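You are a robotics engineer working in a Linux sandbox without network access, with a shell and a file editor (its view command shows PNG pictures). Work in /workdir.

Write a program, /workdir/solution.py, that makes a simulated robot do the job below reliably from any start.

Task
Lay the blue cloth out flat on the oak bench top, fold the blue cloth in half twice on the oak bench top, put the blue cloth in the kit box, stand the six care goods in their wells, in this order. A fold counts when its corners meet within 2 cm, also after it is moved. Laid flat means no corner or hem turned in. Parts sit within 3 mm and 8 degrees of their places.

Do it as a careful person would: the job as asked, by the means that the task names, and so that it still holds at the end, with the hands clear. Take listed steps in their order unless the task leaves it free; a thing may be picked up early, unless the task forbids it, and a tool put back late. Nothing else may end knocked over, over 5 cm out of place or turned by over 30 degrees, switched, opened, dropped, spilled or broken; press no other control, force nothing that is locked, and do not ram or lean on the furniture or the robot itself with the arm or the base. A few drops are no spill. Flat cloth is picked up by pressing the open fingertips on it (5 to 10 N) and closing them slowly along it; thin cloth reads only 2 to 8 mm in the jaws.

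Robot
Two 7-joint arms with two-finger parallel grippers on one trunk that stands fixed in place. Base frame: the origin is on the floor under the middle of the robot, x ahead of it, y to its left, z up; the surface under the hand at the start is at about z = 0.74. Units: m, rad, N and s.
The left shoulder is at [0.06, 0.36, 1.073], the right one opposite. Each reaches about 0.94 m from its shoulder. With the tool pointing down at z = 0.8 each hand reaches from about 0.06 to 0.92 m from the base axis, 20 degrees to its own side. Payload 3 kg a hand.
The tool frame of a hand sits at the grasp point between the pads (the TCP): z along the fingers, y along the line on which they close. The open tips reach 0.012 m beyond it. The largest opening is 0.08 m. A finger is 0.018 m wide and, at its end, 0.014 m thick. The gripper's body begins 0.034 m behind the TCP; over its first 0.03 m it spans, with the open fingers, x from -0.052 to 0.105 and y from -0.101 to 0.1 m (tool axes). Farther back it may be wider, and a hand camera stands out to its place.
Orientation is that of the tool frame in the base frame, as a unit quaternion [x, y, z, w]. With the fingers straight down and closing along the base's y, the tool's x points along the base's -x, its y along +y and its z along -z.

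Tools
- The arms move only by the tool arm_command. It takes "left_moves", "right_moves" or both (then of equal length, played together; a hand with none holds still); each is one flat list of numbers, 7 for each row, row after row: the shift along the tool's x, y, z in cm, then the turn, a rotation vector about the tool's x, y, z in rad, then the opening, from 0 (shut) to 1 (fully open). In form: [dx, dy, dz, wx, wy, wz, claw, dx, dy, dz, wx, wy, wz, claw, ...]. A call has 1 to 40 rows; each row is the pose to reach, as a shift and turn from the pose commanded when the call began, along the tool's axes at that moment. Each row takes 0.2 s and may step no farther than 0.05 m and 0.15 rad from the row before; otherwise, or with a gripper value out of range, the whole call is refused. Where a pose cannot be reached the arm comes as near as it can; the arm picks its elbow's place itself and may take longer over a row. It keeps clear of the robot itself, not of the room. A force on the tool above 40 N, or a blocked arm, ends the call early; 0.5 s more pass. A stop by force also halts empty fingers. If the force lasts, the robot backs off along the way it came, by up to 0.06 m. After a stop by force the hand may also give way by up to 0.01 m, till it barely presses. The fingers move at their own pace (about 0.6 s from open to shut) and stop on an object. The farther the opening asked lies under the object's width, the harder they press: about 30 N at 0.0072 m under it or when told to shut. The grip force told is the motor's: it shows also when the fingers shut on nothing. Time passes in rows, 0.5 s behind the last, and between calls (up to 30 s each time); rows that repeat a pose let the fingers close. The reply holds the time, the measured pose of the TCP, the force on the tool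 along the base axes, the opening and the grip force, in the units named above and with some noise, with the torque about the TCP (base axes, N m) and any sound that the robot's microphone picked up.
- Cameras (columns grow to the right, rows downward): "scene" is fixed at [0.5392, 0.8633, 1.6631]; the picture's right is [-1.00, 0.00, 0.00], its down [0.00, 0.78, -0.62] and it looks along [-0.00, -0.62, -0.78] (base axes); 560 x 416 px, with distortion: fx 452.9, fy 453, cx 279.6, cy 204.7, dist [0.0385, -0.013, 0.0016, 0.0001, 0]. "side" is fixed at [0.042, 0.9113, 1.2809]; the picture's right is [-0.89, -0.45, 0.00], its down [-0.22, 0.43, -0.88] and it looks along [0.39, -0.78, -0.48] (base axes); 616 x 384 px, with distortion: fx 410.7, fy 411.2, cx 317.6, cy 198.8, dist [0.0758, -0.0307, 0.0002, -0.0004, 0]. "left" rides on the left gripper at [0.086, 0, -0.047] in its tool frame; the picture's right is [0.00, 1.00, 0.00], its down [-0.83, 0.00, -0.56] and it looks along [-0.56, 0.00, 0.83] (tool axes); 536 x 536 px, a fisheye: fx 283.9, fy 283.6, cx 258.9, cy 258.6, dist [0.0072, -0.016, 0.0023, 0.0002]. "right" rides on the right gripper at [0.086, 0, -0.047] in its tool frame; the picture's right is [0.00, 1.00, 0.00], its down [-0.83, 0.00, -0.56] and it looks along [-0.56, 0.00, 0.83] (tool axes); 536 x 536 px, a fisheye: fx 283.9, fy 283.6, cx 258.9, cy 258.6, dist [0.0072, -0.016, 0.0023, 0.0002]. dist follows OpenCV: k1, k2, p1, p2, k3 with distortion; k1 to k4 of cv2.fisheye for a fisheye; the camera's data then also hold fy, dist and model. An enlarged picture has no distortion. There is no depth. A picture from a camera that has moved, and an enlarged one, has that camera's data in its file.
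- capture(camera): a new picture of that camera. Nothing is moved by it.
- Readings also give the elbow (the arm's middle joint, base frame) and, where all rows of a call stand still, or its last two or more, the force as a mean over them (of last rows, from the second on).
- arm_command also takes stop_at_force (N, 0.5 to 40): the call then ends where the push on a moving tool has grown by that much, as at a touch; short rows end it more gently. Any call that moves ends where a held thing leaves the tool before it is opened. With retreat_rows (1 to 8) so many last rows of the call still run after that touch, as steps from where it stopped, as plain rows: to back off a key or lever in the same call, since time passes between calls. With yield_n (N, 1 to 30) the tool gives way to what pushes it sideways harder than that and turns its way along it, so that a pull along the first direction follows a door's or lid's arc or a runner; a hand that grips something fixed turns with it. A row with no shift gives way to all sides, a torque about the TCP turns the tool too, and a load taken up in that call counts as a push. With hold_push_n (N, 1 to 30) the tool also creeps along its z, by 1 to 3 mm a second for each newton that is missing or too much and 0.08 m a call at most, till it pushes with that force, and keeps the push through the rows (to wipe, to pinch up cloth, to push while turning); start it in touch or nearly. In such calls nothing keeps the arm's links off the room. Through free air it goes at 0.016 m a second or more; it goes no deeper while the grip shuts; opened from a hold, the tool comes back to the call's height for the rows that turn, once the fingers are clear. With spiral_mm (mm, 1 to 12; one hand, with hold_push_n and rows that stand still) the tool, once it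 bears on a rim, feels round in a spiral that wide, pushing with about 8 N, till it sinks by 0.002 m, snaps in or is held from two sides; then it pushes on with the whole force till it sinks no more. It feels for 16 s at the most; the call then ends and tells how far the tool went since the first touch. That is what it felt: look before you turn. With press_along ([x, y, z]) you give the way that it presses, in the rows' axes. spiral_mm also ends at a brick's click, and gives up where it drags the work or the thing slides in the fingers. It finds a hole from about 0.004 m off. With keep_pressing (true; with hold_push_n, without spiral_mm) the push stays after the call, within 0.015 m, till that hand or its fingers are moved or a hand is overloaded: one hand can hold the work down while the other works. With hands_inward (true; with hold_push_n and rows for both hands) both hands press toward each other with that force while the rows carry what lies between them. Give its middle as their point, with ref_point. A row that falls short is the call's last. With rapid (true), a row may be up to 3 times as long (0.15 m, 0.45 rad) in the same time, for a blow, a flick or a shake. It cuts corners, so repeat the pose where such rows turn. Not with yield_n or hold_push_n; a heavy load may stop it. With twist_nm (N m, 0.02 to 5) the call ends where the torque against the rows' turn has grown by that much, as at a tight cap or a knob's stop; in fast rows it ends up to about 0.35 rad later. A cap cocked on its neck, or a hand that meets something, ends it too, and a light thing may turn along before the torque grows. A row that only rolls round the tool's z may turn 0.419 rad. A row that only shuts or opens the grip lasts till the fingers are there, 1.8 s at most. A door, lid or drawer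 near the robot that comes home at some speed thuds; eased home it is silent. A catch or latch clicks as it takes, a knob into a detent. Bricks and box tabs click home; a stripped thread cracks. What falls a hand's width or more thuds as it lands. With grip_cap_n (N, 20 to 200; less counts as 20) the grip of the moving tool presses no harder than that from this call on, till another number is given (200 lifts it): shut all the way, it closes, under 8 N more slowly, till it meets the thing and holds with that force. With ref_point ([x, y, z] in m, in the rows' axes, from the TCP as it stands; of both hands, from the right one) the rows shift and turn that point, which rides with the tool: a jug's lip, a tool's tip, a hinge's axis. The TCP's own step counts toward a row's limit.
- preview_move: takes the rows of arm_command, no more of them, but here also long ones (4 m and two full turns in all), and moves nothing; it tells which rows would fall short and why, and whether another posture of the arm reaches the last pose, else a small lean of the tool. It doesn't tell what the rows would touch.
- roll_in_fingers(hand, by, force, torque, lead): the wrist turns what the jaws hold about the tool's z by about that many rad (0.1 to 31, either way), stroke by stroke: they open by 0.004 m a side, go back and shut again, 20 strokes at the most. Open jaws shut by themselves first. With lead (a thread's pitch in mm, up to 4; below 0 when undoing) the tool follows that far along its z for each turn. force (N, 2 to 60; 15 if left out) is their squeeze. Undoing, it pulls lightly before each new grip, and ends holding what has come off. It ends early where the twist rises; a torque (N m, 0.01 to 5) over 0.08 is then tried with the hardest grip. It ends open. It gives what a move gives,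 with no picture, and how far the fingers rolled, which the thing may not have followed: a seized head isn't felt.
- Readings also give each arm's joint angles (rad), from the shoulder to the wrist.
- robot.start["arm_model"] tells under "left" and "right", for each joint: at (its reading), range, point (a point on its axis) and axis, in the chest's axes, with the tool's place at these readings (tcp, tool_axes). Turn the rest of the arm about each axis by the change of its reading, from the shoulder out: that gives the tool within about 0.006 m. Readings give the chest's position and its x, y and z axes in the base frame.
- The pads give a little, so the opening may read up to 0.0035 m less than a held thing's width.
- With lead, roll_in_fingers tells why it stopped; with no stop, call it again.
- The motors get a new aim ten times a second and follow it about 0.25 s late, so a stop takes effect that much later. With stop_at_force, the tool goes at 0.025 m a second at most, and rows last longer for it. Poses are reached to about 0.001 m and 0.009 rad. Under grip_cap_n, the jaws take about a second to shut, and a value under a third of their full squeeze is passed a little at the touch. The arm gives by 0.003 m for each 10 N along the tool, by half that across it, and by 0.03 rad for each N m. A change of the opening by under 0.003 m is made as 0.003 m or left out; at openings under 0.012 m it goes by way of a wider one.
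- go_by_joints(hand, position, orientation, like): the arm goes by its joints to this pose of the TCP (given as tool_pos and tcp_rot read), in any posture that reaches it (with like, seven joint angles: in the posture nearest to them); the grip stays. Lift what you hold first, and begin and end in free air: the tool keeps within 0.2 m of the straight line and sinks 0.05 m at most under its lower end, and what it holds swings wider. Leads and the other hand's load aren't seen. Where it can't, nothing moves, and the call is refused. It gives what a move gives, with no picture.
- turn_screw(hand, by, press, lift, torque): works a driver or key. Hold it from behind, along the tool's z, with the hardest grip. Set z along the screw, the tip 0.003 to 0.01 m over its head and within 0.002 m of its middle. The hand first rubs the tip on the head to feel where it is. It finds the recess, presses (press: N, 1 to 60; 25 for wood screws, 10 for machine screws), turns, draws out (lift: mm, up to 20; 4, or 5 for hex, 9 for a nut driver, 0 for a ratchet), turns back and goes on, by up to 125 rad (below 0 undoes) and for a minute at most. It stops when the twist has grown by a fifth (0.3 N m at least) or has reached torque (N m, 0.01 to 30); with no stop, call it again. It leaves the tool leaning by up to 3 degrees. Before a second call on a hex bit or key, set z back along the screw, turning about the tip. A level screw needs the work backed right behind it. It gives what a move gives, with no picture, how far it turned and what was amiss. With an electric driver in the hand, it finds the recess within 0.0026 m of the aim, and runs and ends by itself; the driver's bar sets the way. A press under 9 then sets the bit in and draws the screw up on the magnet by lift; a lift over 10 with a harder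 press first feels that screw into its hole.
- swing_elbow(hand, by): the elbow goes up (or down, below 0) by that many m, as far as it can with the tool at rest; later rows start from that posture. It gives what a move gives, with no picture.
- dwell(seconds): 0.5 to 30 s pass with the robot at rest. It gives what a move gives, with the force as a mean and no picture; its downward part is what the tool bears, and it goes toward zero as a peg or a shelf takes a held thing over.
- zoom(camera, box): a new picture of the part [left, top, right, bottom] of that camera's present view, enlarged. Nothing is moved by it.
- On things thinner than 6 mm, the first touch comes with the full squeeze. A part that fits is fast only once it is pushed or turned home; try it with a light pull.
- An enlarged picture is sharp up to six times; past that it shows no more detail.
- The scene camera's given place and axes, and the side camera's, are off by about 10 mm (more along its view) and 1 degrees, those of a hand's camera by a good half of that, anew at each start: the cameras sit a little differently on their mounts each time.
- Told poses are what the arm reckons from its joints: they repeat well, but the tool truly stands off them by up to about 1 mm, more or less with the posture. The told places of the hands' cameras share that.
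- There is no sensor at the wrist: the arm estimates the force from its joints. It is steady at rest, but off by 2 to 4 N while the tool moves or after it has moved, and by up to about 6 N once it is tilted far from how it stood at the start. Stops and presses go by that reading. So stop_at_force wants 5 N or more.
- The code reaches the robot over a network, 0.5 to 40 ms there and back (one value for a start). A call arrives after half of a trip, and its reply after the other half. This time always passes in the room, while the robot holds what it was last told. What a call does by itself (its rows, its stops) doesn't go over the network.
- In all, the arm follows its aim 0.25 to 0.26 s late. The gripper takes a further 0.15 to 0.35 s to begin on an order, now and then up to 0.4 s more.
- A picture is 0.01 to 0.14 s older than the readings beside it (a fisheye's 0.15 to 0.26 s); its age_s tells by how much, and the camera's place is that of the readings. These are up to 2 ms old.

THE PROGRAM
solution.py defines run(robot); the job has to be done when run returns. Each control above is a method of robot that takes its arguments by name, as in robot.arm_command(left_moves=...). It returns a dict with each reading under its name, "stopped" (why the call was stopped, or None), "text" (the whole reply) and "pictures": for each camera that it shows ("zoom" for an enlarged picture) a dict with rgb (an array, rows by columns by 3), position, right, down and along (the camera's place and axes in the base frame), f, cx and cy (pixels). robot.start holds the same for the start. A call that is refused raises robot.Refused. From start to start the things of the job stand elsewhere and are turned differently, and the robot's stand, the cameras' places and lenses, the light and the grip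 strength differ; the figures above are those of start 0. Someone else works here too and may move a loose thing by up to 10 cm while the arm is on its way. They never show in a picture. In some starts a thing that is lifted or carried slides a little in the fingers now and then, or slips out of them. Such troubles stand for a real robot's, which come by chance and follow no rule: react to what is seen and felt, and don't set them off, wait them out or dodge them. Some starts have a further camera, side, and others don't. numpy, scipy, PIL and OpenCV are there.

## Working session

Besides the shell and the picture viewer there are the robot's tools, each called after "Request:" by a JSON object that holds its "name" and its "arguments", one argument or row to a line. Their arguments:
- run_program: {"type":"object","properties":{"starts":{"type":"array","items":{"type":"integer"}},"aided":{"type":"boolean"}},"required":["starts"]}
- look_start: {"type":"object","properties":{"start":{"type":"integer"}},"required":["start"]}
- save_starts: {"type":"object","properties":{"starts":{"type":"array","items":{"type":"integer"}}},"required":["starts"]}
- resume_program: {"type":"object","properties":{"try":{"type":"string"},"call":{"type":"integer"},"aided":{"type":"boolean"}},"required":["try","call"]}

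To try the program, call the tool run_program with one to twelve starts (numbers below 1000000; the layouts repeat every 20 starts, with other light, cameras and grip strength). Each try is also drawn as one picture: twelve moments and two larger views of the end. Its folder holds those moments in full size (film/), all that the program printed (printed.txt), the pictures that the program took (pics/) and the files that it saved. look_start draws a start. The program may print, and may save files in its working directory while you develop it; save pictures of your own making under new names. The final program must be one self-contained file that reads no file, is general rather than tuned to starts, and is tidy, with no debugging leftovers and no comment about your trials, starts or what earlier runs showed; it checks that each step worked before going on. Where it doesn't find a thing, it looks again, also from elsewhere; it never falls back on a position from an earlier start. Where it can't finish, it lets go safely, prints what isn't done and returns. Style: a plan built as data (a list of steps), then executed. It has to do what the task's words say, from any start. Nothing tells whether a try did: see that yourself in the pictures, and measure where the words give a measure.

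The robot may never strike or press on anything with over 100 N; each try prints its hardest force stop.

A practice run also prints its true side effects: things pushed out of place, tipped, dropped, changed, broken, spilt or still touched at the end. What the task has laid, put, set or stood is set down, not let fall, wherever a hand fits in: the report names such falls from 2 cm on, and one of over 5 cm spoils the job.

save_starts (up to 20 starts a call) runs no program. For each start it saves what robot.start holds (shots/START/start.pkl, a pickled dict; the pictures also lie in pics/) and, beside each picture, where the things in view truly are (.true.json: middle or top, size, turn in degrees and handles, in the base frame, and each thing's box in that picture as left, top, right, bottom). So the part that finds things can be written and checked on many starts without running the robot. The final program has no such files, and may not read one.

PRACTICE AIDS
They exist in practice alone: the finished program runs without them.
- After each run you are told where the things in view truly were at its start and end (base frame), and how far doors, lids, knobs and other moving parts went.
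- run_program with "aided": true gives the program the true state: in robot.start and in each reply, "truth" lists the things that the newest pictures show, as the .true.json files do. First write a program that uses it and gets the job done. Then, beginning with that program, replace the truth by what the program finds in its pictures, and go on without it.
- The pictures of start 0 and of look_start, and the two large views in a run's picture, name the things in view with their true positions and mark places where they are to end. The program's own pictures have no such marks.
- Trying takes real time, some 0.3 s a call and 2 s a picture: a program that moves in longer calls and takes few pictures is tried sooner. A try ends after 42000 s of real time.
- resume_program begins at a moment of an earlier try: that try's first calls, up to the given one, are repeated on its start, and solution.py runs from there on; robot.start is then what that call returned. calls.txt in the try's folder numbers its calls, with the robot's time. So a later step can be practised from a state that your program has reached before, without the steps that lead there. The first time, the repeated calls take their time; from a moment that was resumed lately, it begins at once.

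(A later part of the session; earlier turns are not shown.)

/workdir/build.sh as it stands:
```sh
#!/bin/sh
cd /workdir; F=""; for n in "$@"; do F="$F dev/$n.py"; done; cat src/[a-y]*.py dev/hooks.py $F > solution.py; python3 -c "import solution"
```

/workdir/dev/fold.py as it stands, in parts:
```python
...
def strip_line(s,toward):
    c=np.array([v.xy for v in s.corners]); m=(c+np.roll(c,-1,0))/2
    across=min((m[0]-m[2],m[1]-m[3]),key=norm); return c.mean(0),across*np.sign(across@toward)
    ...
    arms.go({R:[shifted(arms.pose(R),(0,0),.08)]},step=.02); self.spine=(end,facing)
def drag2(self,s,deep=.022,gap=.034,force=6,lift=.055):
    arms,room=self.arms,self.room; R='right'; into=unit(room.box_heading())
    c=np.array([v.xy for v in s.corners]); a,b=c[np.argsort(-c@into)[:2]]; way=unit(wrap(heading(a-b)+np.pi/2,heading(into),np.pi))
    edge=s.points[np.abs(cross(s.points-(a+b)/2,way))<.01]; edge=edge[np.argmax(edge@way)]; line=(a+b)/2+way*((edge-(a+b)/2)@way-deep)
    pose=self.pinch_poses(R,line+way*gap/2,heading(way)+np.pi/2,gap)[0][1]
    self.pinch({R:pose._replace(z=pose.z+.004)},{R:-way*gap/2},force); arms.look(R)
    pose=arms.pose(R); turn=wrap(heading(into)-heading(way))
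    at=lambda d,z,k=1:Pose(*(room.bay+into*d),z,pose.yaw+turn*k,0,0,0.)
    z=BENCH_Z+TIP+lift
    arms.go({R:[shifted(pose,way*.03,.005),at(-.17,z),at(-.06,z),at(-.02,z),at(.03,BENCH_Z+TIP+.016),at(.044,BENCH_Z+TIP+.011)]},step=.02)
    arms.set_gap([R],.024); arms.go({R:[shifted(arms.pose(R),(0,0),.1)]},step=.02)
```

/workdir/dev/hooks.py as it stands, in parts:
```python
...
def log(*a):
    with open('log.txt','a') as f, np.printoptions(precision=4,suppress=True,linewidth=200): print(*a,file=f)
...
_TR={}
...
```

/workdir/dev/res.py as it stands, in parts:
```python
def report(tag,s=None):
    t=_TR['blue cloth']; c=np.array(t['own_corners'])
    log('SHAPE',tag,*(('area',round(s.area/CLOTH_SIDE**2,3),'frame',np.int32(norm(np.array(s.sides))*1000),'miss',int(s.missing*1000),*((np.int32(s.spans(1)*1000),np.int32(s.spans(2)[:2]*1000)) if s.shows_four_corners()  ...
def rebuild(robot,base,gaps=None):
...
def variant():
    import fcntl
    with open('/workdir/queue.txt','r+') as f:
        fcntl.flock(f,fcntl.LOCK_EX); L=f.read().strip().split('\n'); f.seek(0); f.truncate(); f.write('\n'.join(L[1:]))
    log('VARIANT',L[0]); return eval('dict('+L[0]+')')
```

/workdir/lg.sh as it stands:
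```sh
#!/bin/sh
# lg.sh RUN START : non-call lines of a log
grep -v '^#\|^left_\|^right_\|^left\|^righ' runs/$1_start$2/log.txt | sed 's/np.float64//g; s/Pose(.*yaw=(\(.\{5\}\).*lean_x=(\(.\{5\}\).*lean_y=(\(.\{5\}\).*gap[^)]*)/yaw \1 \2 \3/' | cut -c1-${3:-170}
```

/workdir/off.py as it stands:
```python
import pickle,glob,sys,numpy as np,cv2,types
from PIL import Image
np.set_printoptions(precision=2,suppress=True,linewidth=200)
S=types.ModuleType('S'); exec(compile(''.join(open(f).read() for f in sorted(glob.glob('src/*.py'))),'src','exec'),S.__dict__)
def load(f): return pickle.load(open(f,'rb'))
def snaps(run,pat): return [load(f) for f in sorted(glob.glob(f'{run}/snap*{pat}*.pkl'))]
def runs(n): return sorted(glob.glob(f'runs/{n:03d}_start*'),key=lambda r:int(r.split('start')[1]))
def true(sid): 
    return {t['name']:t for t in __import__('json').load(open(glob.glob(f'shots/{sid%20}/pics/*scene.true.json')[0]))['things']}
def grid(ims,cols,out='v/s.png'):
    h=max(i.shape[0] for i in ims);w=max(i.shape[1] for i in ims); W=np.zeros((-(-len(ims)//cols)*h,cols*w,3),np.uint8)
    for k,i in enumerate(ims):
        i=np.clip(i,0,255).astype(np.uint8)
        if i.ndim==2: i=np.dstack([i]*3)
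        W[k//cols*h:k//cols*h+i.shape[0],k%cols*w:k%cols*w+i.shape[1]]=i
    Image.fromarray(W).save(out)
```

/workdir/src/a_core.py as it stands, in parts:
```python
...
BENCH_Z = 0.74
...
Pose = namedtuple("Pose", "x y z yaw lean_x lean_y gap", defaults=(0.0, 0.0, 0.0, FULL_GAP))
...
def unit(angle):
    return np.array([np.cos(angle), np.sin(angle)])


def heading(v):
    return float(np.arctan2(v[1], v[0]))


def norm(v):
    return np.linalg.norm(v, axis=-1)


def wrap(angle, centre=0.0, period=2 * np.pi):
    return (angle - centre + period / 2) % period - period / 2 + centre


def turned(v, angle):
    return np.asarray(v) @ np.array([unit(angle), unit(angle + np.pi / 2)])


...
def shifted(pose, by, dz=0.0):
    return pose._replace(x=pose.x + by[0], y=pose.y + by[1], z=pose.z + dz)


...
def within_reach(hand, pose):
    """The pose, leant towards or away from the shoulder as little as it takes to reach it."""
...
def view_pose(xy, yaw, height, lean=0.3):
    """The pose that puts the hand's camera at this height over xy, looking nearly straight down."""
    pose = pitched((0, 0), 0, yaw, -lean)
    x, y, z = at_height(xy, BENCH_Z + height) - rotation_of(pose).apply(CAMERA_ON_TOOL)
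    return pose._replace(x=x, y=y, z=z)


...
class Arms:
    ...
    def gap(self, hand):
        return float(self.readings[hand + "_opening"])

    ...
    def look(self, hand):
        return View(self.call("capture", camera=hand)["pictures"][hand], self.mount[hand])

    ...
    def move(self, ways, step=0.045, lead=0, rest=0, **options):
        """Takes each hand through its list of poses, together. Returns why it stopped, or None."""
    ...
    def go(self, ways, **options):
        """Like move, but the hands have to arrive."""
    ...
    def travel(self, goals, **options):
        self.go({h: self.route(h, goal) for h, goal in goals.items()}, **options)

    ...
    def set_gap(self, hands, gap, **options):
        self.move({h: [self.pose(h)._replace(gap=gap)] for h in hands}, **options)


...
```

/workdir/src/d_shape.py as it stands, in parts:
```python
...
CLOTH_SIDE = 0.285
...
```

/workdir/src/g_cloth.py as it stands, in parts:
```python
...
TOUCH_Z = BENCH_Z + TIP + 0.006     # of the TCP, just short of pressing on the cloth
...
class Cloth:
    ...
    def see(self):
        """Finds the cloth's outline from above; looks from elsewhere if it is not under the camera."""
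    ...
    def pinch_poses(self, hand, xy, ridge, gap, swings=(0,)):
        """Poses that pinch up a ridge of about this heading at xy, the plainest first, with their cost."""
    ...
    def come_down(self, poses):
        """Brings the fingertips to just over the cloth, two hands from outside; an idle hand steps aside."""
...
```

```bash
cd /workdir && cat src/e_room.py src/f_goods.py; cat dev/e9.py
```

```text
# ---------------------------------------------------------------- what is where

BAY_FROM_WELLS = 0.145          # from the middle of the wells to the middle of the cloth's compartment
BAY_SIDE = 0.182
BOX_TOP_Z = 0.766


class Room:
    """The bench, the box, the goods and the bystanders, as last seen."""

    def __init__(self, arms):
        self.arms = arms
        self.edges = None           # near x, far x, right y, left y
        self.wells = {}             # good -> place of its well
        self.bay = None             # middle of the cloth's compartment
        self.goods = {}             # good -> place
        self.seated = set()
        self.bystanders = np.zeros((0, 4))
        self.work = None            # middle of the square on which the cloth is worked

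    def survey(self):
        """Looks over the bench with both hands, and calibrates their cameras on its edges."""
        arms = self.arms
        views = {h: [arms.look(h)] for h in HANDS}
        for x, y, yaw, height in ((0.54, 0.30, 0.0, 0.42), (0.62, 0.24, np.pi / 2, 0.29), (0.53, 0.26, np.pi, 0.39)):
            arms.travel({h: view_pose((x, y * SIDE[h]), -SIDE[h] * yaw, height) for h in HANDS}, rest=1)
            for h in HANDS:
                views[h].append(arms.look(h))
        arms.mount, self.edges = calibrate(views)
        arms.walls = (self.edges[1] + 0.005, self.edges[2] - 0.005)
        views = views["left"] + views["right"]
        low, high = self.edges[[0, 2]], self.edges[[1, 3]]
        wells = max((find_wells(view, low, high, 0.001) for view in views[4:]), key=len)
        if len(wells) < 4:
            raise Trouble("the wells are not in view")
        self.measure_box(np.median(wells[:, :2], axis=0))
        self.look_for_goods(views)
        self.bystanders = self.find_bystanders(views)
        left_of_box = self.bay[1] + BAY_SIDE / 2 + 0.055 + CLOTH_SIDE / 2
        self.work = np.array([max(self.edges[0] + 0.045, 0.385) + CLOTH_SIDE / 2, max(left_of_box, 0.08)])

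    def measure_box(self, around):
        """Looks at the wells from several sides, which also refines the right camera's mount."""
        arms, views, sightings = self.arms, [], []
        for yaw, back in ((np.pi, 0.0), (np.pi / 2, 0.0), (0.0, 0.0), (0.0, 0.07), (np.pi / 4, 0.02), (2.3, 0.04)):
            arms.travel({"left": parked("left"), "right": pitched(around - back * unit(yaw), 0.91, yaw, 0)}, rest=1)
            view = arms.look("right")
            wells = find_wells(view, around - 0.22, around + 0.22)
            if len(wells) == len(GOODS):
                around = wells[:, :2].mean(0)
                views.append(view)
                sightings.append(wells)
            if len(views) == 4:
                break
        else:
            raise Trouble("the six wells were not seen from several sides")
        arms.mount["right"], places = refine_mount(views, sightings, arms.mount["right"])
        self.wells = dict(zip(sorted(GOODS, key=lambda good: good.width), places))
        across = np.linalg.svd(places - places.mean(0))[2][1]
        bays = places.mean(0) + BAY_FROM_WELLS * np.array([across, -across])
        colours = sum(warmth(view.sample(view.colour, at_height(bays[None], BENCH_Z))[0]) for view in views)
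        self.bay = bays[np.argmin(colours)]

    def find_bystanders(self, views, grain=0.005):
        """Posts round whatever hides the oak from every view, besides the cloth, the box and the goods."""
        low, high = self.edges[[0, 2]] + 0.02, self.edges[[1, 3]] - 0.02
        plans = np.array([view.plan(low, high, BENCH_Z, grain) for view in views])
        oak = (warmth(plans) > 0.12) & (warmth(plans) < 0.42)
        blue = (warmth(plans) < -0.12) & (plans[..., 1] > plans[..., 0])
        disc = cv2.getStructuringElement(cv2.MORPH_ELLIPSE, (9, 9))
        cloth = cv2.dilate((~oak.any(0) & (blue.sum(0) > 1)).astype(np.uint8), disc)
        hidden = cv2.morphologyEx((~oak.any(0) & (cloth == 0)).astype(np.uint8), cv2.MORPH_OPEN, disc)
        known = np.array([self.bay, self.wells_middle(), *self.goods.values()])
        rims = [rim[::2] for rim, _ in outlines(hidden, low, grain) if norm(rim.mean(0) - known).min() > 0.08]
        return np.array([[*xy, 0.006, BENCH_Z + 0.10] for rim in rims for xy in rim]).reshape(-1, 4)

    def wells_middle(self):
        return np.mean(list(self.wells.values()), axis=0)

    def box_heading(self):
        return heading(self.wells_middle() - self.bay)

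    def follow_box(self, view):
        """Moves the box, as remembered, onto the empty wells in this view. Returns how far, or None."""
        seen = find_wells(view, self.wells_middle() - 0.2, self.wells_middle() + 0.2)
        empty = [good for good in GOODS if good not in self.seated]
        known = np.array([self.wells[good] for good in empty]).reshape(-1, 2)
        alike = np.abs(seen[:, 2:] - [good.width + WELL_PLAY for good in empty]) < 0.003
        options = []
        for (i, k), turn in product(np.argwhere(alike), np.arange(-0.6, 0.61, 0.02)):
            moved = turned(known - known[k], turn) + seen[i, :2]
            near = alike * np.maximum(0.005 - norm(seen[:, None, :2] - moved), 0)
            options.append((near.sum() - 0.01 * norm(moved - known).mean(), turn, np.argwhere(near > 0).tolist()))
        if not options:
            return None
        _, turn, pairs = max(options)
        now, before = (places[index, :2] for places, index in zip((seen, known), np.transpose(pairs)))

        def follow(xy):
            return turned(xy - before.mean(0), turn) + now.mean(0)

        self.bay = follow(self.bay)
        self.wells = {good: follow(xy) for good, xy in self.wells.items()}
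        self.wells.update({empty[k]: seen[i, :2] for i, k in pairs})
        self.goods.update({good: self.wells[good] for good in self.seated})
        return norm(now - before).max()

    def look_for_goods(self, views, goods=GOODS):
        """Updates the places of the goods that these views show; returns those that they don't."""
        found = {good: find_good(views, good, self.edges) for good in goods}
        self.goods.update({good: xy for good, xy in found.items() if xy is not None})
        return [good for good, xy in found.items() if xy is None]

    def overview(self, goods):
        """Looks from high up, and from elsewhere too, until all these goods have been seen."""
        near, (_, y) = self.edges[0], self.wells_middle()
        for xy, yaw in (((near + 0.22, y + 0.05), 0.0), ((near + 0.2, y + 0.25), 0.0),
                        ((near + 0.3, y - 0.05), np.pi), ((near + 0.15, y + 0.1), np.pi / 2)):
            self.arms.travel({"right": view_pose(xy, yaw, 0.37, 0.4)})
            goods = self.look_for_goods([self.arms.look("right")], goods)
            if not goods:
                break
        return goods

    def posts(self, but=None):
        """Everything that stands on the bench, as upright posts."""
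        rows = [[*xy, good.width / 2, BENCH_Z + good.height + 0.004 * (good in self.seated)]
                for good, xy in self.goods.items() if good != but]
        box = [(u, v) for u in np.arange(-0.09, 0.201, 0.01) for v in np.arange(-0.09, 0.091, 0.01)
               if u > 0.085 or max(abs(u), abs(v)) > 0.085]
        rows += [[*xy, 0.006, BOX_TOP_Z] for xy in self.bay + turned(box, self.box_heading())]
        return np.concatenate([rows, self.bystanders])

    def clearance(self, pose, but=None):
        posts = self.posts(but)
        return clearance(pose, posts[norm(posts[:, :2] - xy_of(pose)) < 0.16], self.arms.walls)


# ---------------------------------------------------------------- handling the goods

GRIP_HEIGHT = 0.041             # of the TCP above a good's foot: the hand's body then clears the tallest good
HOVER_Z = 0.86
PITCHES = (0, -0.1, -0.2, -0.32, -0.45, -0.56, 0.15, 0.3, 0.45, 0.56)


class Goods:
    """Picks the care goods up with the right hand and stands them down again."""

    def __init__(self, arms, room):
        self.arms, self.room = arms, room
        self.pitch = 0.0            # of the fingers against the good that they hold

    def best_pose(self, good, xy, foot_z, pitches):
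        """The roomiest and most upright pose round a good that stands at xy, and its room."""
        middle, gap = middle_yaw("right", xy), good.width + 0.016
        posts = self.room.posts(but=good)
        posts = posts[norm(posts[:, :2] - xy) < 0.16]
        options = []
        for yaw, pitch in product(middle + np.arange(-2.5, 2.51, 0.2), pitches):
            pose = pitched(xy, foot_z + GRIP_HEIGHT, yaw, pitch, gap)
            if all(in_reach("right", pose._replace(z=z)) for z in (pose.z, HOVER_Z, CLEAR_Z)):
                free = clearance(pose, posts, self.arms.walls)
                options.append((min(free, 0.012) - 0.012 * abs(pitch) - 0.001 * abs(yaw - middle + 0.6), pose, free))
        if not options:
            raise Trouble(f"no pose reaches the {good.name}")
        return max(options)[1:]

    def sight_pose(self, pose):
        """A hovering pose, as the given one is turned, with the camera as nearly over it as can be."""
        hover = pose._replace(z=HOVER_Z + 0.02)
        ahead = 0.13 * np.tan(max(pitch_of(pose) - 0.1, 0.0))
        offset = rotation_of(hover).apply(CAMERA_ON_TOOL)[:2] + ahead * unit(pose.yaw)
        for share in (1.0, 0.7, 0.4):
            moved = shifted(hover, -share * offset)
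            if in_reach("right", moved) and clearance(moved, self.room.bystanders, self.arms.walls) > 0.015:
                return moved
        return hover

    def sees_at(self, good, xy, within):
        found = find_good([self.arms.look("right")], good, self.room.edges)
        return found is not None and norm(found - xy) < within

    def aim_at(self, good):
        """Finds the good again from close by; returns the pose in which to grip it."""
        arms, room = self.arms, self.room
        for _ in range(3):
            pose, free = self.best_pose(good, room.goods[good], BENCH_Z, PITCHES)
            arms.travel({"right": pose._replace(z=CLEAR_Z)}, rest=1)
            view = arms.look("right")
            if room.look_for_goods([view], [good]) and room.overview([good]):
                raise Trouble(f"the {good.name} is not to be seen")
            if norm(room.goods[good] - xy_of(pose)) > 0.015:
                continue
            aslant, _ = fit_crown(view, good, room.goods[good], span=0.012)
            arms.go({"right": [self.sight_pose(pose._replace(x=aslant[0], y=aslant[1]))]}, rest=1)
            xy, score = fit_crown(arms.look("right"), good, aslant, span=0.009)
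            log('aim',good.name,'aslant',(aslant-xy)*1000,'hue',(room.goods[good]-xy)*1000,'true',(np.array(_TR[good.name]['centre'][:2])-xy)*1000 if good.name in _TR else '',np.array(pose[3:6]),'free',free,'score',score)
            room.goods[good] = xy
            if free < 0.001:
                raise Trouble(f"there is no room round the {good.name}")
            pose = pose._replace(x=xy[0], y=xy[1])
            arms.go({"right": [pose._replace(z=BENCH_Z + good.height + TIP + 0.012)]}, rest=1)
            if self.sees_at(good, xy, 0.012):
                return pose
        raise Trouble(f"the {good.name} was not where it had been seen")

    def pick(self, good):
        arms = self.arms
        pose = self.aim_at(good)
        arms.go({"right": [pose]}, step=0.012, rest=1)
        arms.set_gap(["right"], 0.0)
        self.pitch = pitch_of(pose)
        self.check_hold(good)
        arms.go({"right": [arms.pose("right")._replace(z=CLEAR_Z)]}, step=0.03)
        self.check_hold(good)

    def holds(self, good):
        return self.arms.asked_gap["right"] == 0 and -0.006 < self.arms.gap("right") - good.width < 0.004

    def check_hold(self, good):
        if not self.holds(good):
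            raise Trouble(f"the {good.name} is not in the fingers")

    def lower(self, pose, from_z):
        """Lowers what is held towards the pose until it touches; returns how high above it that was."""
        arms = self.arms
        arms.go({"right": [pose._replace(z=from_z)]}, rest=1)
        arms.go({"right": [pose._replace(z=from_z)]})
        arms.move({"right": [pose._replace(z=pose.z - 0.002)]}, step=0.0025, rest=1, stop_at_force=6)
        return arms.pose("right").z - pose.z

    def release(self, good):
        """Lets go and rises. Returns whether the good stayed behind; if not, the jaws are shut on it again."""
        arms = self.arms
        pose = arms.pose("right")._replace(gap=good.width + 0.016)
        if self.room.clearance(pose, but=good) < 0.003:
            pose = pose._replace(gap=good.width + 0.009)
        arms.set_gap(["right"], pose.gap)
        arms.go({"right": [pose._replace(z=CLEAR_Z)]}, step=0.03)
        self.room.goods[good] = xy_of(pose)
        if self.sees_at(good, xy_of(pose), 0.025):
            return True
        arms.set_gap(["right"], 0.0)
        return not self.holds(good)

    def free_spot(self, good):
        """A place on the bench, away from the cloth's square, where the good is easy to take again."""
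        room = self.room
        spots = np.array(list(product(np.arange(room.edges[0] + 0.04, room.edges[1] - 0.12, 0.01),
                                      np.arange(room.edges[2] + 0.13, room.bay[1] + 0.02, 0.01))))
        reach = norm(spots - SHOULDER["right"][:2])
        spots = spots[(reach > 0.36) & (reach < 0.74) & (norm(spots - room.bay) > 0.15)]
        posts = room.posts(but=good)
        free = (norm(spots[:, None] - posts[:, :2]) - posts[:, 2] + 0.04 * (posts[:, 3] <= BOX_TOP_Z)).min(1)
        return spots[np.argmax(np.minimum(free, 0.10) + 0.1 * np.minimum(norm(spots - room.bay), 0.22)
                               - 0.02 * norm(spots - room.wells[good]))]

    def set_aside(self, good):
        """Stands the held good on a free spot of the bench."""
        xy = self.free_spot(good)
        pose = self.best_pose(good, xy, BENCH_Z, [self.pitch])[0]._replace(gap=0.0)
        self.arms.travel({"right": pose._replace(z=CLEAR_Z)})
        self.check_hold(good)
        self.lower(pose, pose.z + 0.015)
        if not self.release(good):
            raise Trouble(f"the {good.name} did not leave the fingers")

    def aim_at_well(self, good):
        """Finds the good's well again from close by; returns the pose that seats the good, and its room."""
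        arms, room = self.arms, self.room
        for attempt in range(4):
            pose, free = self.best_pose(good, room.wells[good], WELL_FLOOR_Z, [self.pitch])
            pose = pose._replace(gap=0.0)
            arms.travel({"right": self.sight_pose(pose)._replace(z=CLEAR_Z + 0.08 * (attempt % 2))}, rest=1)
            self.check_hold(good)
            moved = room.follow_box(arms.look("right"))
            log('well',good.name,moved,np.array(pose[3:6]),'free',free)
            if moved is not None and moved < 0.01 and attempt % 2 == 0:
                return shifted(pose, room.wells[good] - xy_of(pose)), free
        raise Trouble(f"the well of the {good.name} is not to be seen")

    def seat(self, good):
        """Stands the held good in its well."""
        arms = self.arms
        pose, free = self.aim_at_well(good)
        if free < 0.002:
            raise Trouble(f"there is no room round the well of the {good.name}")
        arms.go({"right": [pose._replace(z=CLEAR_Z)]})
        arms.look("right")
        short = self.lower(pose, pose.z + INSERT_Z - WELL_FLOOR_Z + 0.014)
        if short > 0.008:
            down = rotation_of(arms.pose("right")).inv().apply([0, 0, -1])
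            arms.move({"right": [arms.pose("right")]}, rest=1, hold_push_n=10, spiral_mm=4,
                      press_along=[float(v) for v in down])
            short = arms.pose("right").z - pose.z
        log('seat',good.name,'short',short*1000,'off',(xy_of(arms.pose('right'))-xy_of(pose))*1000)
        if short > 0.012:
            raise Trouble(f"the {good.name} did not go into its well")
        if not self.release(good):
            raise Trouble(f"the {good.name} did not leave the fingers")
        self.room.seated.add(good)
def report(tag,s):
    c=np.array(_TR['blue cloth']['own_corners'])
    log('SHAPE',tag,'area',round(s.area/CLOTH_SIDE**2,3),'frame',np.int32(norm(np.array(s.sides))*1000),'miss',int(s.missing*1000),*((np.int32(s.spans(1)*1000),np.int32(s.spans(2)[:2]*1000)) if s.shows_four_corners() else ()),'| open',_TR['blue cloth']['lies_open'],'top',_TR['blue cloth']['top_z'],np.int32([1000*norm(c[i]-c[j]) for i,j in((0,1),(1,2),(2,3),(3,0),(0,2),(1,3))]))
def let_go(a):
    hs=[h for h in HANDS if a.asked_gap[h]==0]
    if hs:
        if any(a.gap(h)>.0007 for h in hs): a.move({h:[within_reach(h,a.pose(h)._replace(z=min(a.pose(h).z,.80)))] for h in hs})
        a.set_gap(hs,.05)
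    a.part_hands()
def clear_square(a,room):
    G=Goods(a,room); TAG[0]='aside'
    for k in range(2):
      for g in GOODS:
        try:
            if g not in room.goods: room.overview([g])
            if room.goods[g][1]>room.work[1]-.26: G.pick(g); G.set_aside(g)
        except Trouble as e:
            log('TROUBLE',e); a.move({'right':[a.pose('right')._replace(z=CLEAR_Z)]})
            if G.holds(g): return False
    return True
def sticky(robot,sid):
    a=Arms(robot); Y='yellow wax stick'; R='right'; rng=np.random.default_rng(sid); TAG[0]='st'
    def where():
        r=_call(a,'capture',camera=R); t=[t for t in r['truth'] if t['name']==Y]
        return (np.array(t[0]['centre']),t[0]['tilt']) if t else (None,None)
    c=np.array(thing(robot,Y)['centre']); others=np.array([[*t['centre'][:2],.02,.81] for t in robot.start['truth'] if 'foot_top_z' in t and t['name']!=Y and t.get('size',[1])[0]<.06])
    my=middle_yaw(R,c[:2]); yaws=[y for y in my+np.arange(-2,2,.1) if clearance(Pose(*c[:2],.774,y,0,0,.036),others,(9,-9))>.004]
    y0=min(yaws,key=lambda y:abs(y-my+.6)); a.travel({'left':parked('left'),R:Pose(*c[:2],.84,y0,0,0,.036)}); c,_=where()
    for n in range(90):
        h=(.041,.034,.0555)[n%3]; yaw=rng.choice([y for y in yaws if abs(y-y0)<.25])
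        p=Pose(*(c[:2]+rng.normal(0,.0012,2)),BENCH_Z+h,yaw,0,0,.036)
        a.go({R:[p._replace(z=a.pose(R).z),p]},step=.02); a.set_gap([R],0.0); o=a.gap(R); p=p._replace(gap=0.0)
        a.move({R:[shifted(p,(0,0),.008),shifted(p,(0,0),.003)]}); a.move({R:[shifted(p,(0,0),-.002)]},step=.0025,rest=1,stop_at_force=6)
        a.set_gap([R],.036); a.go({R:[shifted(a.pose(R),(0,0),.012)]}); c,tilt=where(); stuck=c[2]>.773
        log('CYCLE',h,o,'STUCK' if stuck else 'free',tilt,np.round(turned(c[:2]-xy_of(a.pose(R)),-yaw)*1000,1))
        if tilt>20: return
        for amp,push in((.06,12),(.12,12),(.12,20),(.18,25),(.25,25)):
            if not stuck: break
            a.move({R:[shifted(a.pose(R),(0,0),-.014)]},step=.0025,rest=1,stop_at_force=6)
            p=a.pose(R); ax=unit(p.yaw+np.pi/2)
            a.move({R:[shifted(p,-ax*h*k)._replace(lean_x=ax[0]*k,lean_y=ax[1]*k) for k in amp*np.array([.5,1,.5,0,-.5,-1,-.5,0])]},lead=4,hold_push_n=push)
            for k in range(2): a.move({R:[shifted(p,(0,0),.012)]},step=.01)
            c,tilt=where(); stuck=c[2]>.773; log('ROCK',amp,push,stuck,tilt)
        if stuck or tilt>20: return
def run(robot):
    sid=start_id(robot)
    if sid in(6,9,10,14): return sticky(robot,sid)
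    a=Arms(robot); room=Room(a)
    TAG[0]='survey'; room.survey(); log('edges',room.edges,'bay',room.bay,'work',room.work)
    if not clear_square(a,room): return
    C=Cloth(a,room); flat=False; pulls=0
    for k in range(10):
        try:
            TAG[0]=f'see{k}'; s=C.see(); report(k,s); TAG[0]=f'op{k}'
            if C.is_flat(s): flat=True; break
            if k==9: break
            if s.shows_four_corners() and pulls<3:
                pulls+=1; log('PULL'); C.pull_diagonal(s,*[(.03,.006),(.04,.04)][sid%2]); continue
            poses=C.best_pair(s); pulls=0
            if poses: log('R2',[np.array(p) for p in poses.values()]); C.stretch_and_lay(s,poses)
            else: log('TOW'); C.tow(s)
        except Trouble as e: log('TROUBLE',e); let_go(a)
    if not flat and s.area<.85*CLOTH_SIDE**2: return
    try:
        TAG[0]='f1'; C.fold_across(s); TAG[0]='see_f1'; s=C.see(); report('f1',s)
        TAG[0]='f2'; C.fold_along(s,[.06,.044][sid//2%2]); TAG[0]='see_f2'; s=C.see(); report('f2',s)
        TAG[0]='box'; C.stow(s); TAG[0]='see_box'; a.travel({'left':parked('left'),'right':view_pose(room.bay,0,.3,.4)}); a.look('right'); report('box',s)
    except Trouble as e: log('TROUBLE',e); let_go(a)
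```

View /workdir/start0/pics/000_scene.png

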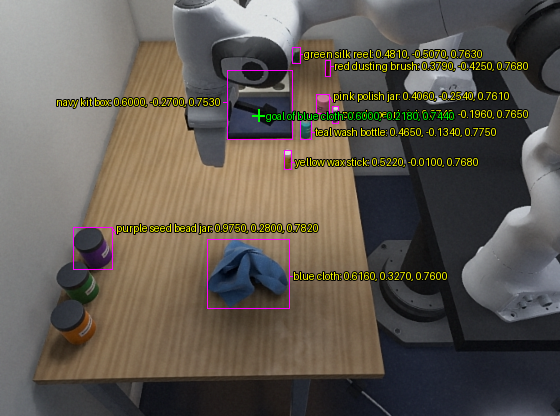

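```bash
cd /workdir && cat >> dev/fold.py <<'EOF'
def gather(self,poses,force=9,narrow=.028,up=.016):
    arms=self.arms; self.come_down(poses)
    arms.move({h:[p] for h,p in poses.items()},rest=5,hold_push_n=force)
    arms.move({h:[p._replace(z=arms.pose(h).z,gap=g) for g in np.linspace(p.gap,narrow,4)] for h,p in poses.items()},lead=2,rest=5,hold_push_n=force)
    arms.move({h:[shifted(arms.pose(h),(0,0),up)] for h in poses},step=.006,rest=1)
    arms.set_gap(poses,0.); log('gathered',{h:arms.gap(h) for h in poses})
def fold_g(self,centre,across,facing,end,gap=.08,sweep=.16,low=.105,rel=.02,zend=.003,**g):
    arms=self.arms; R='right'; way=unit(facing); turn=wrap(facing+np.pi/2-heading(across),0,np.pi)
    pose=self.pinch_poses(R,centre,heading(across),gap)[0][1]; log('FOLD1',np.array(pose),turn)
    gather(self,{R:pose},**g); top=BENCH_Z+.17; start=end-way*(sweep+.13)
    at=lambda xy,z,k=1:within_reach(R,Pose(*xy,z,pose.yaw+turn*k,0,0,0.))
    arms.go({R:[at(centre,top,0),at(start,top)]},step=.025,rest=2)
    arms.look(R); c=np.array(_TR['blue cloth']['own_corners']); log('hang',arms.gap(R),np.int32(np.c_[turned(c[:,:2]-start,-facing),c[:,2]-top]*1000).tolist())
    arms.go({R:[at(start,BENCH_Z+.16),at(end-.13*way,BENCH_Z+low),at(end-.015*way,TOUCH_Z+.012),at(end,TOUCH_Z+zend)]},step=.025)
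    arms.set_gap([R],rel)
    arms.go({R:[shifted(arms.pose(R),(0,0),.08)]},step=.02); self.spine=(end,facing)
EOF
sed -i 's/at(.03,BENCH_Z+TIP+.016),at(.044,BENCH_Z+TIP+.011)/at(.045,BENCH_Z+TIP+.016),at(last,BENCH_Z+TIP+.011)/; s/def drag2(self,s,deep=.022,gap=.034,force=6,lift=.055)/def drag2(self,s,deep=.022,gap=.034,force=6,lift=.055,last=.062)/' dev/fold.py
cat > dev/e10.py <<'EOF'
def run(robot):
    V=variant(); a,room,C=rebuild(robot,'011_start2'); work=room.work; hd=np.radians(30)
    TAG[0]='pre'; s=C.see(); report('f1',s); centre,across=strip_line(s,unit(hd)); TAG[0]='f2'
    fold_g(C,centre+V.get('off',0)*across/norm(across),across,-np.pi/2,np.array([room.bay[0],work[1]-.06]),**V.get('f',{}))
    log('CALL',_N[0]); TAG[0]='see_f2'; s=C.see(); report('f2',s)
    if s.area>.31*CLOTH_SIDE**2: return
    TAG[0]='box'; drag2(C,s,**V.get("d",{})); TAG[0]='see_box'; a.travel({'right':view_pose(room.bay,0,.3,.4)}); a.look('right'); report('box')
EOF
./build.sh res fold e10; printf "f=dict()\nf=dict(up=.012)\nf=dict(gap=.07,narrow=.024,up=.013)\n" > queue.txt
```

```text
(no output)
```

Request:
{"name": "resume_program", "arguments": {
  "try": "014_start2",
  "call": 78,
  "aided": true
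}}

```text
start 2: the program ran to its end; ended at 186 s after 27 calls; force stops 0; side effects: none; picture: runs/029_start2/film.png
truly, at the start (base frame, m): blue cloth middle [0.53, 0.279, 0.759], its own corners [[0.459, 0.334, 0.76], [0.521, 0.277, 0.74], [0.5, 0.222, 0.742], [0.576, 0.364, 0.741]], 26% lying open; oak bench top top [0.59, -0.09, 0.74], turned -90.0 degrees; kit box top [0.5, -0.268, 0.744], turned -90.0 degrees; teal wash bottle middle [0.283, -0.321, 0.775], turned 44.0 degrees; yellow wax stick middle [0.377, -0.058, 0.768], turned -34.0 degrees; pink polish jar middle [0.299, -0.205, 0.761], turned 108.0 degrees; red dusting brush middle [0.355, -0.404, 0.768], turned 11.0 degrees; green silk reel middle [0.36, -0.578, 0.763], turned 87.0 degrees; purple pearl vial middle [0.33, -0.513, 0.765], turned -81.0 degrees; navy kit box middle [0.5, -0.32, 0.753], turned -90.0 degrees
truly, at the end (base frame, m): blue cloth middle [0.507, -0.271, 0.747], its own corners [[0.574, -0.201, 0.746], [0.571, -0.201, 0.745], [0.576, -0.209, 0.745], [0.574, -0.201, 0.747]], 26% lying open; oak bench top top [0.59, -0.09, 0.74], turned -90.0 degrees; kit box top [0.5, -0.268, 0.744], turned -90.0 degrees; teal wash bottle middle [0.283, -0.321, 0.775], turned 44.0 degrees; yellow wax stick middle [0.511, -0.538, 0.768], turned -98.0 degrees; pink polish jar middle [0.299, -0.205, 0.761], turned 108.0 degrees; red dusting brush middle [0.355, -0.404, 0.768], turned 11.0 degrees; green silk reel middle [0.36, -0.578, 0.763], turned 87.0 degrees; purple pearl vial middle [0.33, -0.513, 0.765], turned -81.0 degrees; navy kit box middle [0.5, -0.32, 0.753], turned -90.0 degrees
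```

Request:
{"name": "resume_program", "arguments": {
  "try": "014_start2",
  "call": 78,
  "aided": true
}}

```text
start 2: the program ran to its end; ended at 184 s after 27 calls; force stops 0; side effects: none; picture: runs/030_start2/film.png
truly, at the start (base frame, m): blue cloth middle [0.53, 0.279, 0.759], its own corners [[0.459, 0.334, 0.76], [0.521, 0.277, 0.74], [0.5, 0.222, 0.742], [0.576, 0.364, 0.741]], 26% lying open; oak bench top top [0.59, -0.09, 0.74], turned -90.0 degrees; kit box top [0.5, -0.268, 0.744], turned -90.0 degrees; teal wash bottle middle [0.283, -0.321, 0.775], turned 44.0 degrees; yellow wax stick middle [0.377, -0.058, 0.768], turned -34.0 degrees; pink polish jar middle [0.299, -0.205, 0.761], turned 108.0 degrees; red dusting brush middle [0.355, -0.404, 0.768], turned 11.0 degrees; green silk reel middle [0.36, -0.578, 0.763], turned 87.0 degrees; purple pearl vial middle [0.33, -0.513, 0.765], turned -81.0 degrees; navy kit box middle [0.5, -0.32, 0.753], turned -90.0 degrees
truly, at the end (base frame, m): blue cloth middle [0.506, -0.271, 0.747], its own corners [[0.573, -0.201, 0.746], [0.569, -0.201, 0.745], [0.576, -0.208, 0.745], [0.573, -0.2, 0.747]], 26% lying open; oak bench top top [0.59, -0.09, 0.74], turned -90.0 degrees; kit box top [0.5, -0.268, 0.744], turned -90.0 degrees; teal wash bottle middle [0.283, -0.321, 0.775], turned 44.0 degrees; yellow wax stick middle [0.511, -0.538, 0.768], turned -98.0 degrees; pink polish jar middle [0.299, -0.205, 0.761], turned 108.0 degrees; red dusting brush middle [0.355, -0.404, 0.768], turned 11.0 degrees; green silk reel middle [0.36, -0.578, 0.763], turned 87.0 degrees; purple pearl vial middle [0.33, -0.513, 0.765], turned -81.0 degrees; navy kit box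 middle [0.5, -0.32, 0.753], turned -90.0 degrees
```

Request:
{"name": "resume_program", "arguments": {
  "try": "014_start2",
  "call": 78,
  "aided": true
}}

```text
start 2: the program ran to its end; ended at 185 s after 27 calls; force stops 0; side effects: none; picture: runs/031_start2/film.png
truly, at the start (base frame, m): blue cloth middle [0.53, 0.279, 0.759], its own corners [[0.459, 0.334, 0.76], [0.521, 0.277, 0.74], [0.5, 0.222, 0.742], [0.576, 0.364, 0.741]], 26% lying open; oak bench top top [0.59, -0.09, 0.74], turned -90.0 degrees; kit box top [0.5, -0.268, 0.744], turned -90.0 degrees; teal wash bottle middle [0.283, -0.321, 0.775], turned 44.0 degrees; yellow wax stick middle [0.377, -0.058, 0.768], turned -34.0 degrees; pink polish jar middle [0.299, -0.205, 0.761], turned 108.0 degrees; red dusting brush middle [0.355, -0.404, 0.768], turned 11.0 degrees; green silk reel middle [0.36, -0.578, 0.763], turned 87.0 degrees; purple pearl vial middle [0.33, -0.513, 0.765], turned -81.0 degrees; navy kit box middle [0.5, -0.32, 0.753], turned -90.0 degrees
truly, at the end (base frame, m): blue cloth middle [0.511, -0.271, 0.747], its own corners [[0.578, -0.197, 0.745], [0.564, -0.194, 0.746], [0.584, -0.213, 0.746], [0.581, -0.203, 0.747]], 27% lying open; oak bench top top [0.59, -0.09, 0.74], turned -90.0 degrees; kit box top [0.5, -0.268, 0.744], turned -90.0 degrees; teal wash bottle middle [0.283, -0.321, 0.775], turned 44.0 degrees; yellow wax stick middle [0.511, -0.538, 0.768], turned -98.0 degrees; pink polish jar middle [0.299, -0.205, 0.761], turned 108.0 degrees; red dusting brush middle [0.355, -0.404, 0.768], turned 11.0 degrees; green silk reel middle [0.36, -0.578, 0.763], turned 87.0 degrees; purple pearl vial middle [0.33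, -0.513, 0.765], turned -81.0 degrees; navy kit box middle [0.5, -0.32, 0.753], turned -90.0 degrees
```

```bash
cd /workdir && for r in 029 030 031; do ./lg.sh $r 2 220; done
```

```text
VARIANT f=dict()
SHAPE f1 area 0.499 frame [144 291] miss 8 | open 0.51 top 0.754 [288   8 281   4 282 288] [[-73, 122], [71, -128], [72, -120], [-69, 124]]
FOLD1 [0.5148 0.0702 0.758  0.534  0.     0.     0.08  ] -0.5339619680338104
gathered {'right': 0.0029}
hang 0.0029 [[9, 69, -140], [10, 70, -139], [27, 68, -130], [1, 78, -135]]
CALL 14
SHAPE f2 area 0.256 frame [146 148] miss 6 | open 0.25 top 0.759 [ 3 16 15  2 16  5] [[-1, 4], [-4, 3], [5, -11], [1, 4]]
pinched {'right': 0.0043}
SHAPE box | open 0.26 top 0.76 [3 9 8 1 8 3] [[0, 2], [-3, 2], [2, -6], [0, 2]]
VARIANT f=dict(up=.012)
SHAPE f1 area 0.499 frame [144 291] miss 8 | open 0.51 top 0.754 [288   8 281   4 282 288] [[-73, 122], [71, -128], [72, -120], [-69, 124]]
FOLD1 [0.5148 0.0702 0.758  0.534  0.     0.     0.08  ] -0.5339619680338104
gathered {'right': 0.0029}
hang 0.0029 [[3, 71, -136], [4, 72, -134], [25, 69, -126], [-5, 80, -131]]
CALL 14
SHAPE f2 area 0.26 frame [147 148] miss 5 | open 0.25 top 0.761 [ 4 17 19  2 17  6] [[0, 4], [-4, 2], [5, -13], [1, 6]]
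pinched {'right': 0.0043}
SHAPE box | open 0.26 top 0.759 [4 9 8 1 7 4] [[0, 2], [-4, 2], [3, -5], [0, 3]]
VARIANT f=dict(gap=.07,narrow=.024,up=.013)
SHAPE f1 area 0.501 frame [144 292] miss 9 | open 0.51 top 0.754 [288   8 281   4 282 288] [[-73, 122], [71, -128], [72, -120], [-69, 124]]
FOLD1 [0.5155 0.0692 0.758  0.5419 0.     0.     0.07  ] -0.5419041988899265
gathered {'right': 0.0025}
hang 0.0025 [[7, 54, -141], [6, 53, -142], [42, 46, -127], [0, 70, -132]]
CALL 14
SHAPE f2 area 0.257 frame [148 149] miss 9 | open 0.25 top 0.763 [13 32 23  3 25 17] [[1, 7], [-13, 7], [8, -18], [4, 5]]
pinched {'right': 0.0043}
SHAPE box | open 0.27 top 0.764 [14 27 10  7 17 19] [[1, 5], [-13, 8], [7, -11], [4, -1]]
```

```bash
cd /workdir && cat t14.py | head -60; ls runs/029_start2 runs/029_start2/film; python3 t14.py 3 520 029/2 031/2
```

```text
from off import *
# t14.py cols size run/start[:n,n] ... : all (or the numbered) snaps; 'see' snaps and the last one as plans with true corners
cols=int(sys.argv[1]); N=int(sys.argv[2]); ims=[]
for a in sys.argv[3:]:
    r,_,ns=a.partition(':'); run=f'runs/{r.replace("/","_start")}'
    for f in sorted(glob.glob(run+'/snap*.pkl')):
        name=f.split('/')[-1][4:-4]; n=int(name[:3])
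        if ns and str(n) not in ns.split(','): continue
        if not ns and 'see' in name and name.endswith('left'): continue
        d=load(f); rgb=np.asarray(d['pic']['rgb'])
        if 'see' in name and d['cloth'] and d['mount'] is not None:
            v=S.View(d['pic'],d['mount']); c=np.array(d['cloth']['own_corners']); k=np.array(d['cloth']['corners'])[:,:2]; m=(k.max(0)+k.min(0))/2
            half=max(.12,(k.max(0)-k.min(0)).max()/2+.025); g=2*half/N
            p=np.ascontiguousarray(np.clip(v.plan(m-half,m+half,.744,g)[::-1,::-1]*1.25,0,255).astype(np.uint8))[:N,:N].copy()
            U=lambda q:(int(N-(q[1]-m[1]+half)/g),int(N-(q[0]-m[0]+half)/g))
            for j,q in enumerate(c): cv2.circle(p,U(q),2,(255,0,0),-1); cv2.putText(p,f'{j}',(U(q)[0]+3,U(q)[1]-3),0,.38,(160,0,0),1)
        elif name.endswith(('scene','side')):
            P=d['pic']; q=np.array(d['cloth']['centre'] if d['cloth'] else d['st']['right_tool_pos'])-P['position']; z=q@P['along']
            u,w=int(P['cx']+P['f']*q@P['right']/z),int(P['cy']+P['f']*q@P['down']/z)
            p=cv2.resize(np.pad(rgb,((200,200),(200,200),(0,0)))[w+115:w+285,u+115:u+285],(N,N),interpolation=cv2.INTER_CUBIC)
        else: p=cv2.resize(rgb,(N,N),interpolation=cv2.INTER_AREA)
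        cv2.putText(p,f'{r}:{name}',(4,14),0,.42,(255,255,0),1); ims.append(p)
grid(ims,cols)
runs/029_start2:
calls.txt
film
film.png
log.txt
pics
printed.txt
snap001_pre_right.pkl
snap002_pre_left.pkl
snap003_f2_right.pkl
snap004_see_f2_right.pkl
snap005_see_f2_left.pkl
snap006_box_right.pkl
snap007_see_box_right.pkl
solution.py

runs/029_start2/film:
00_133s.png
01_141s.png
02_141s.png
03_149s.png
04_149s.png
05_160s.png
06_160s.png
07_171s.png
08_171s.png
09_181s.png
10_181s.png
11_186s.png
```

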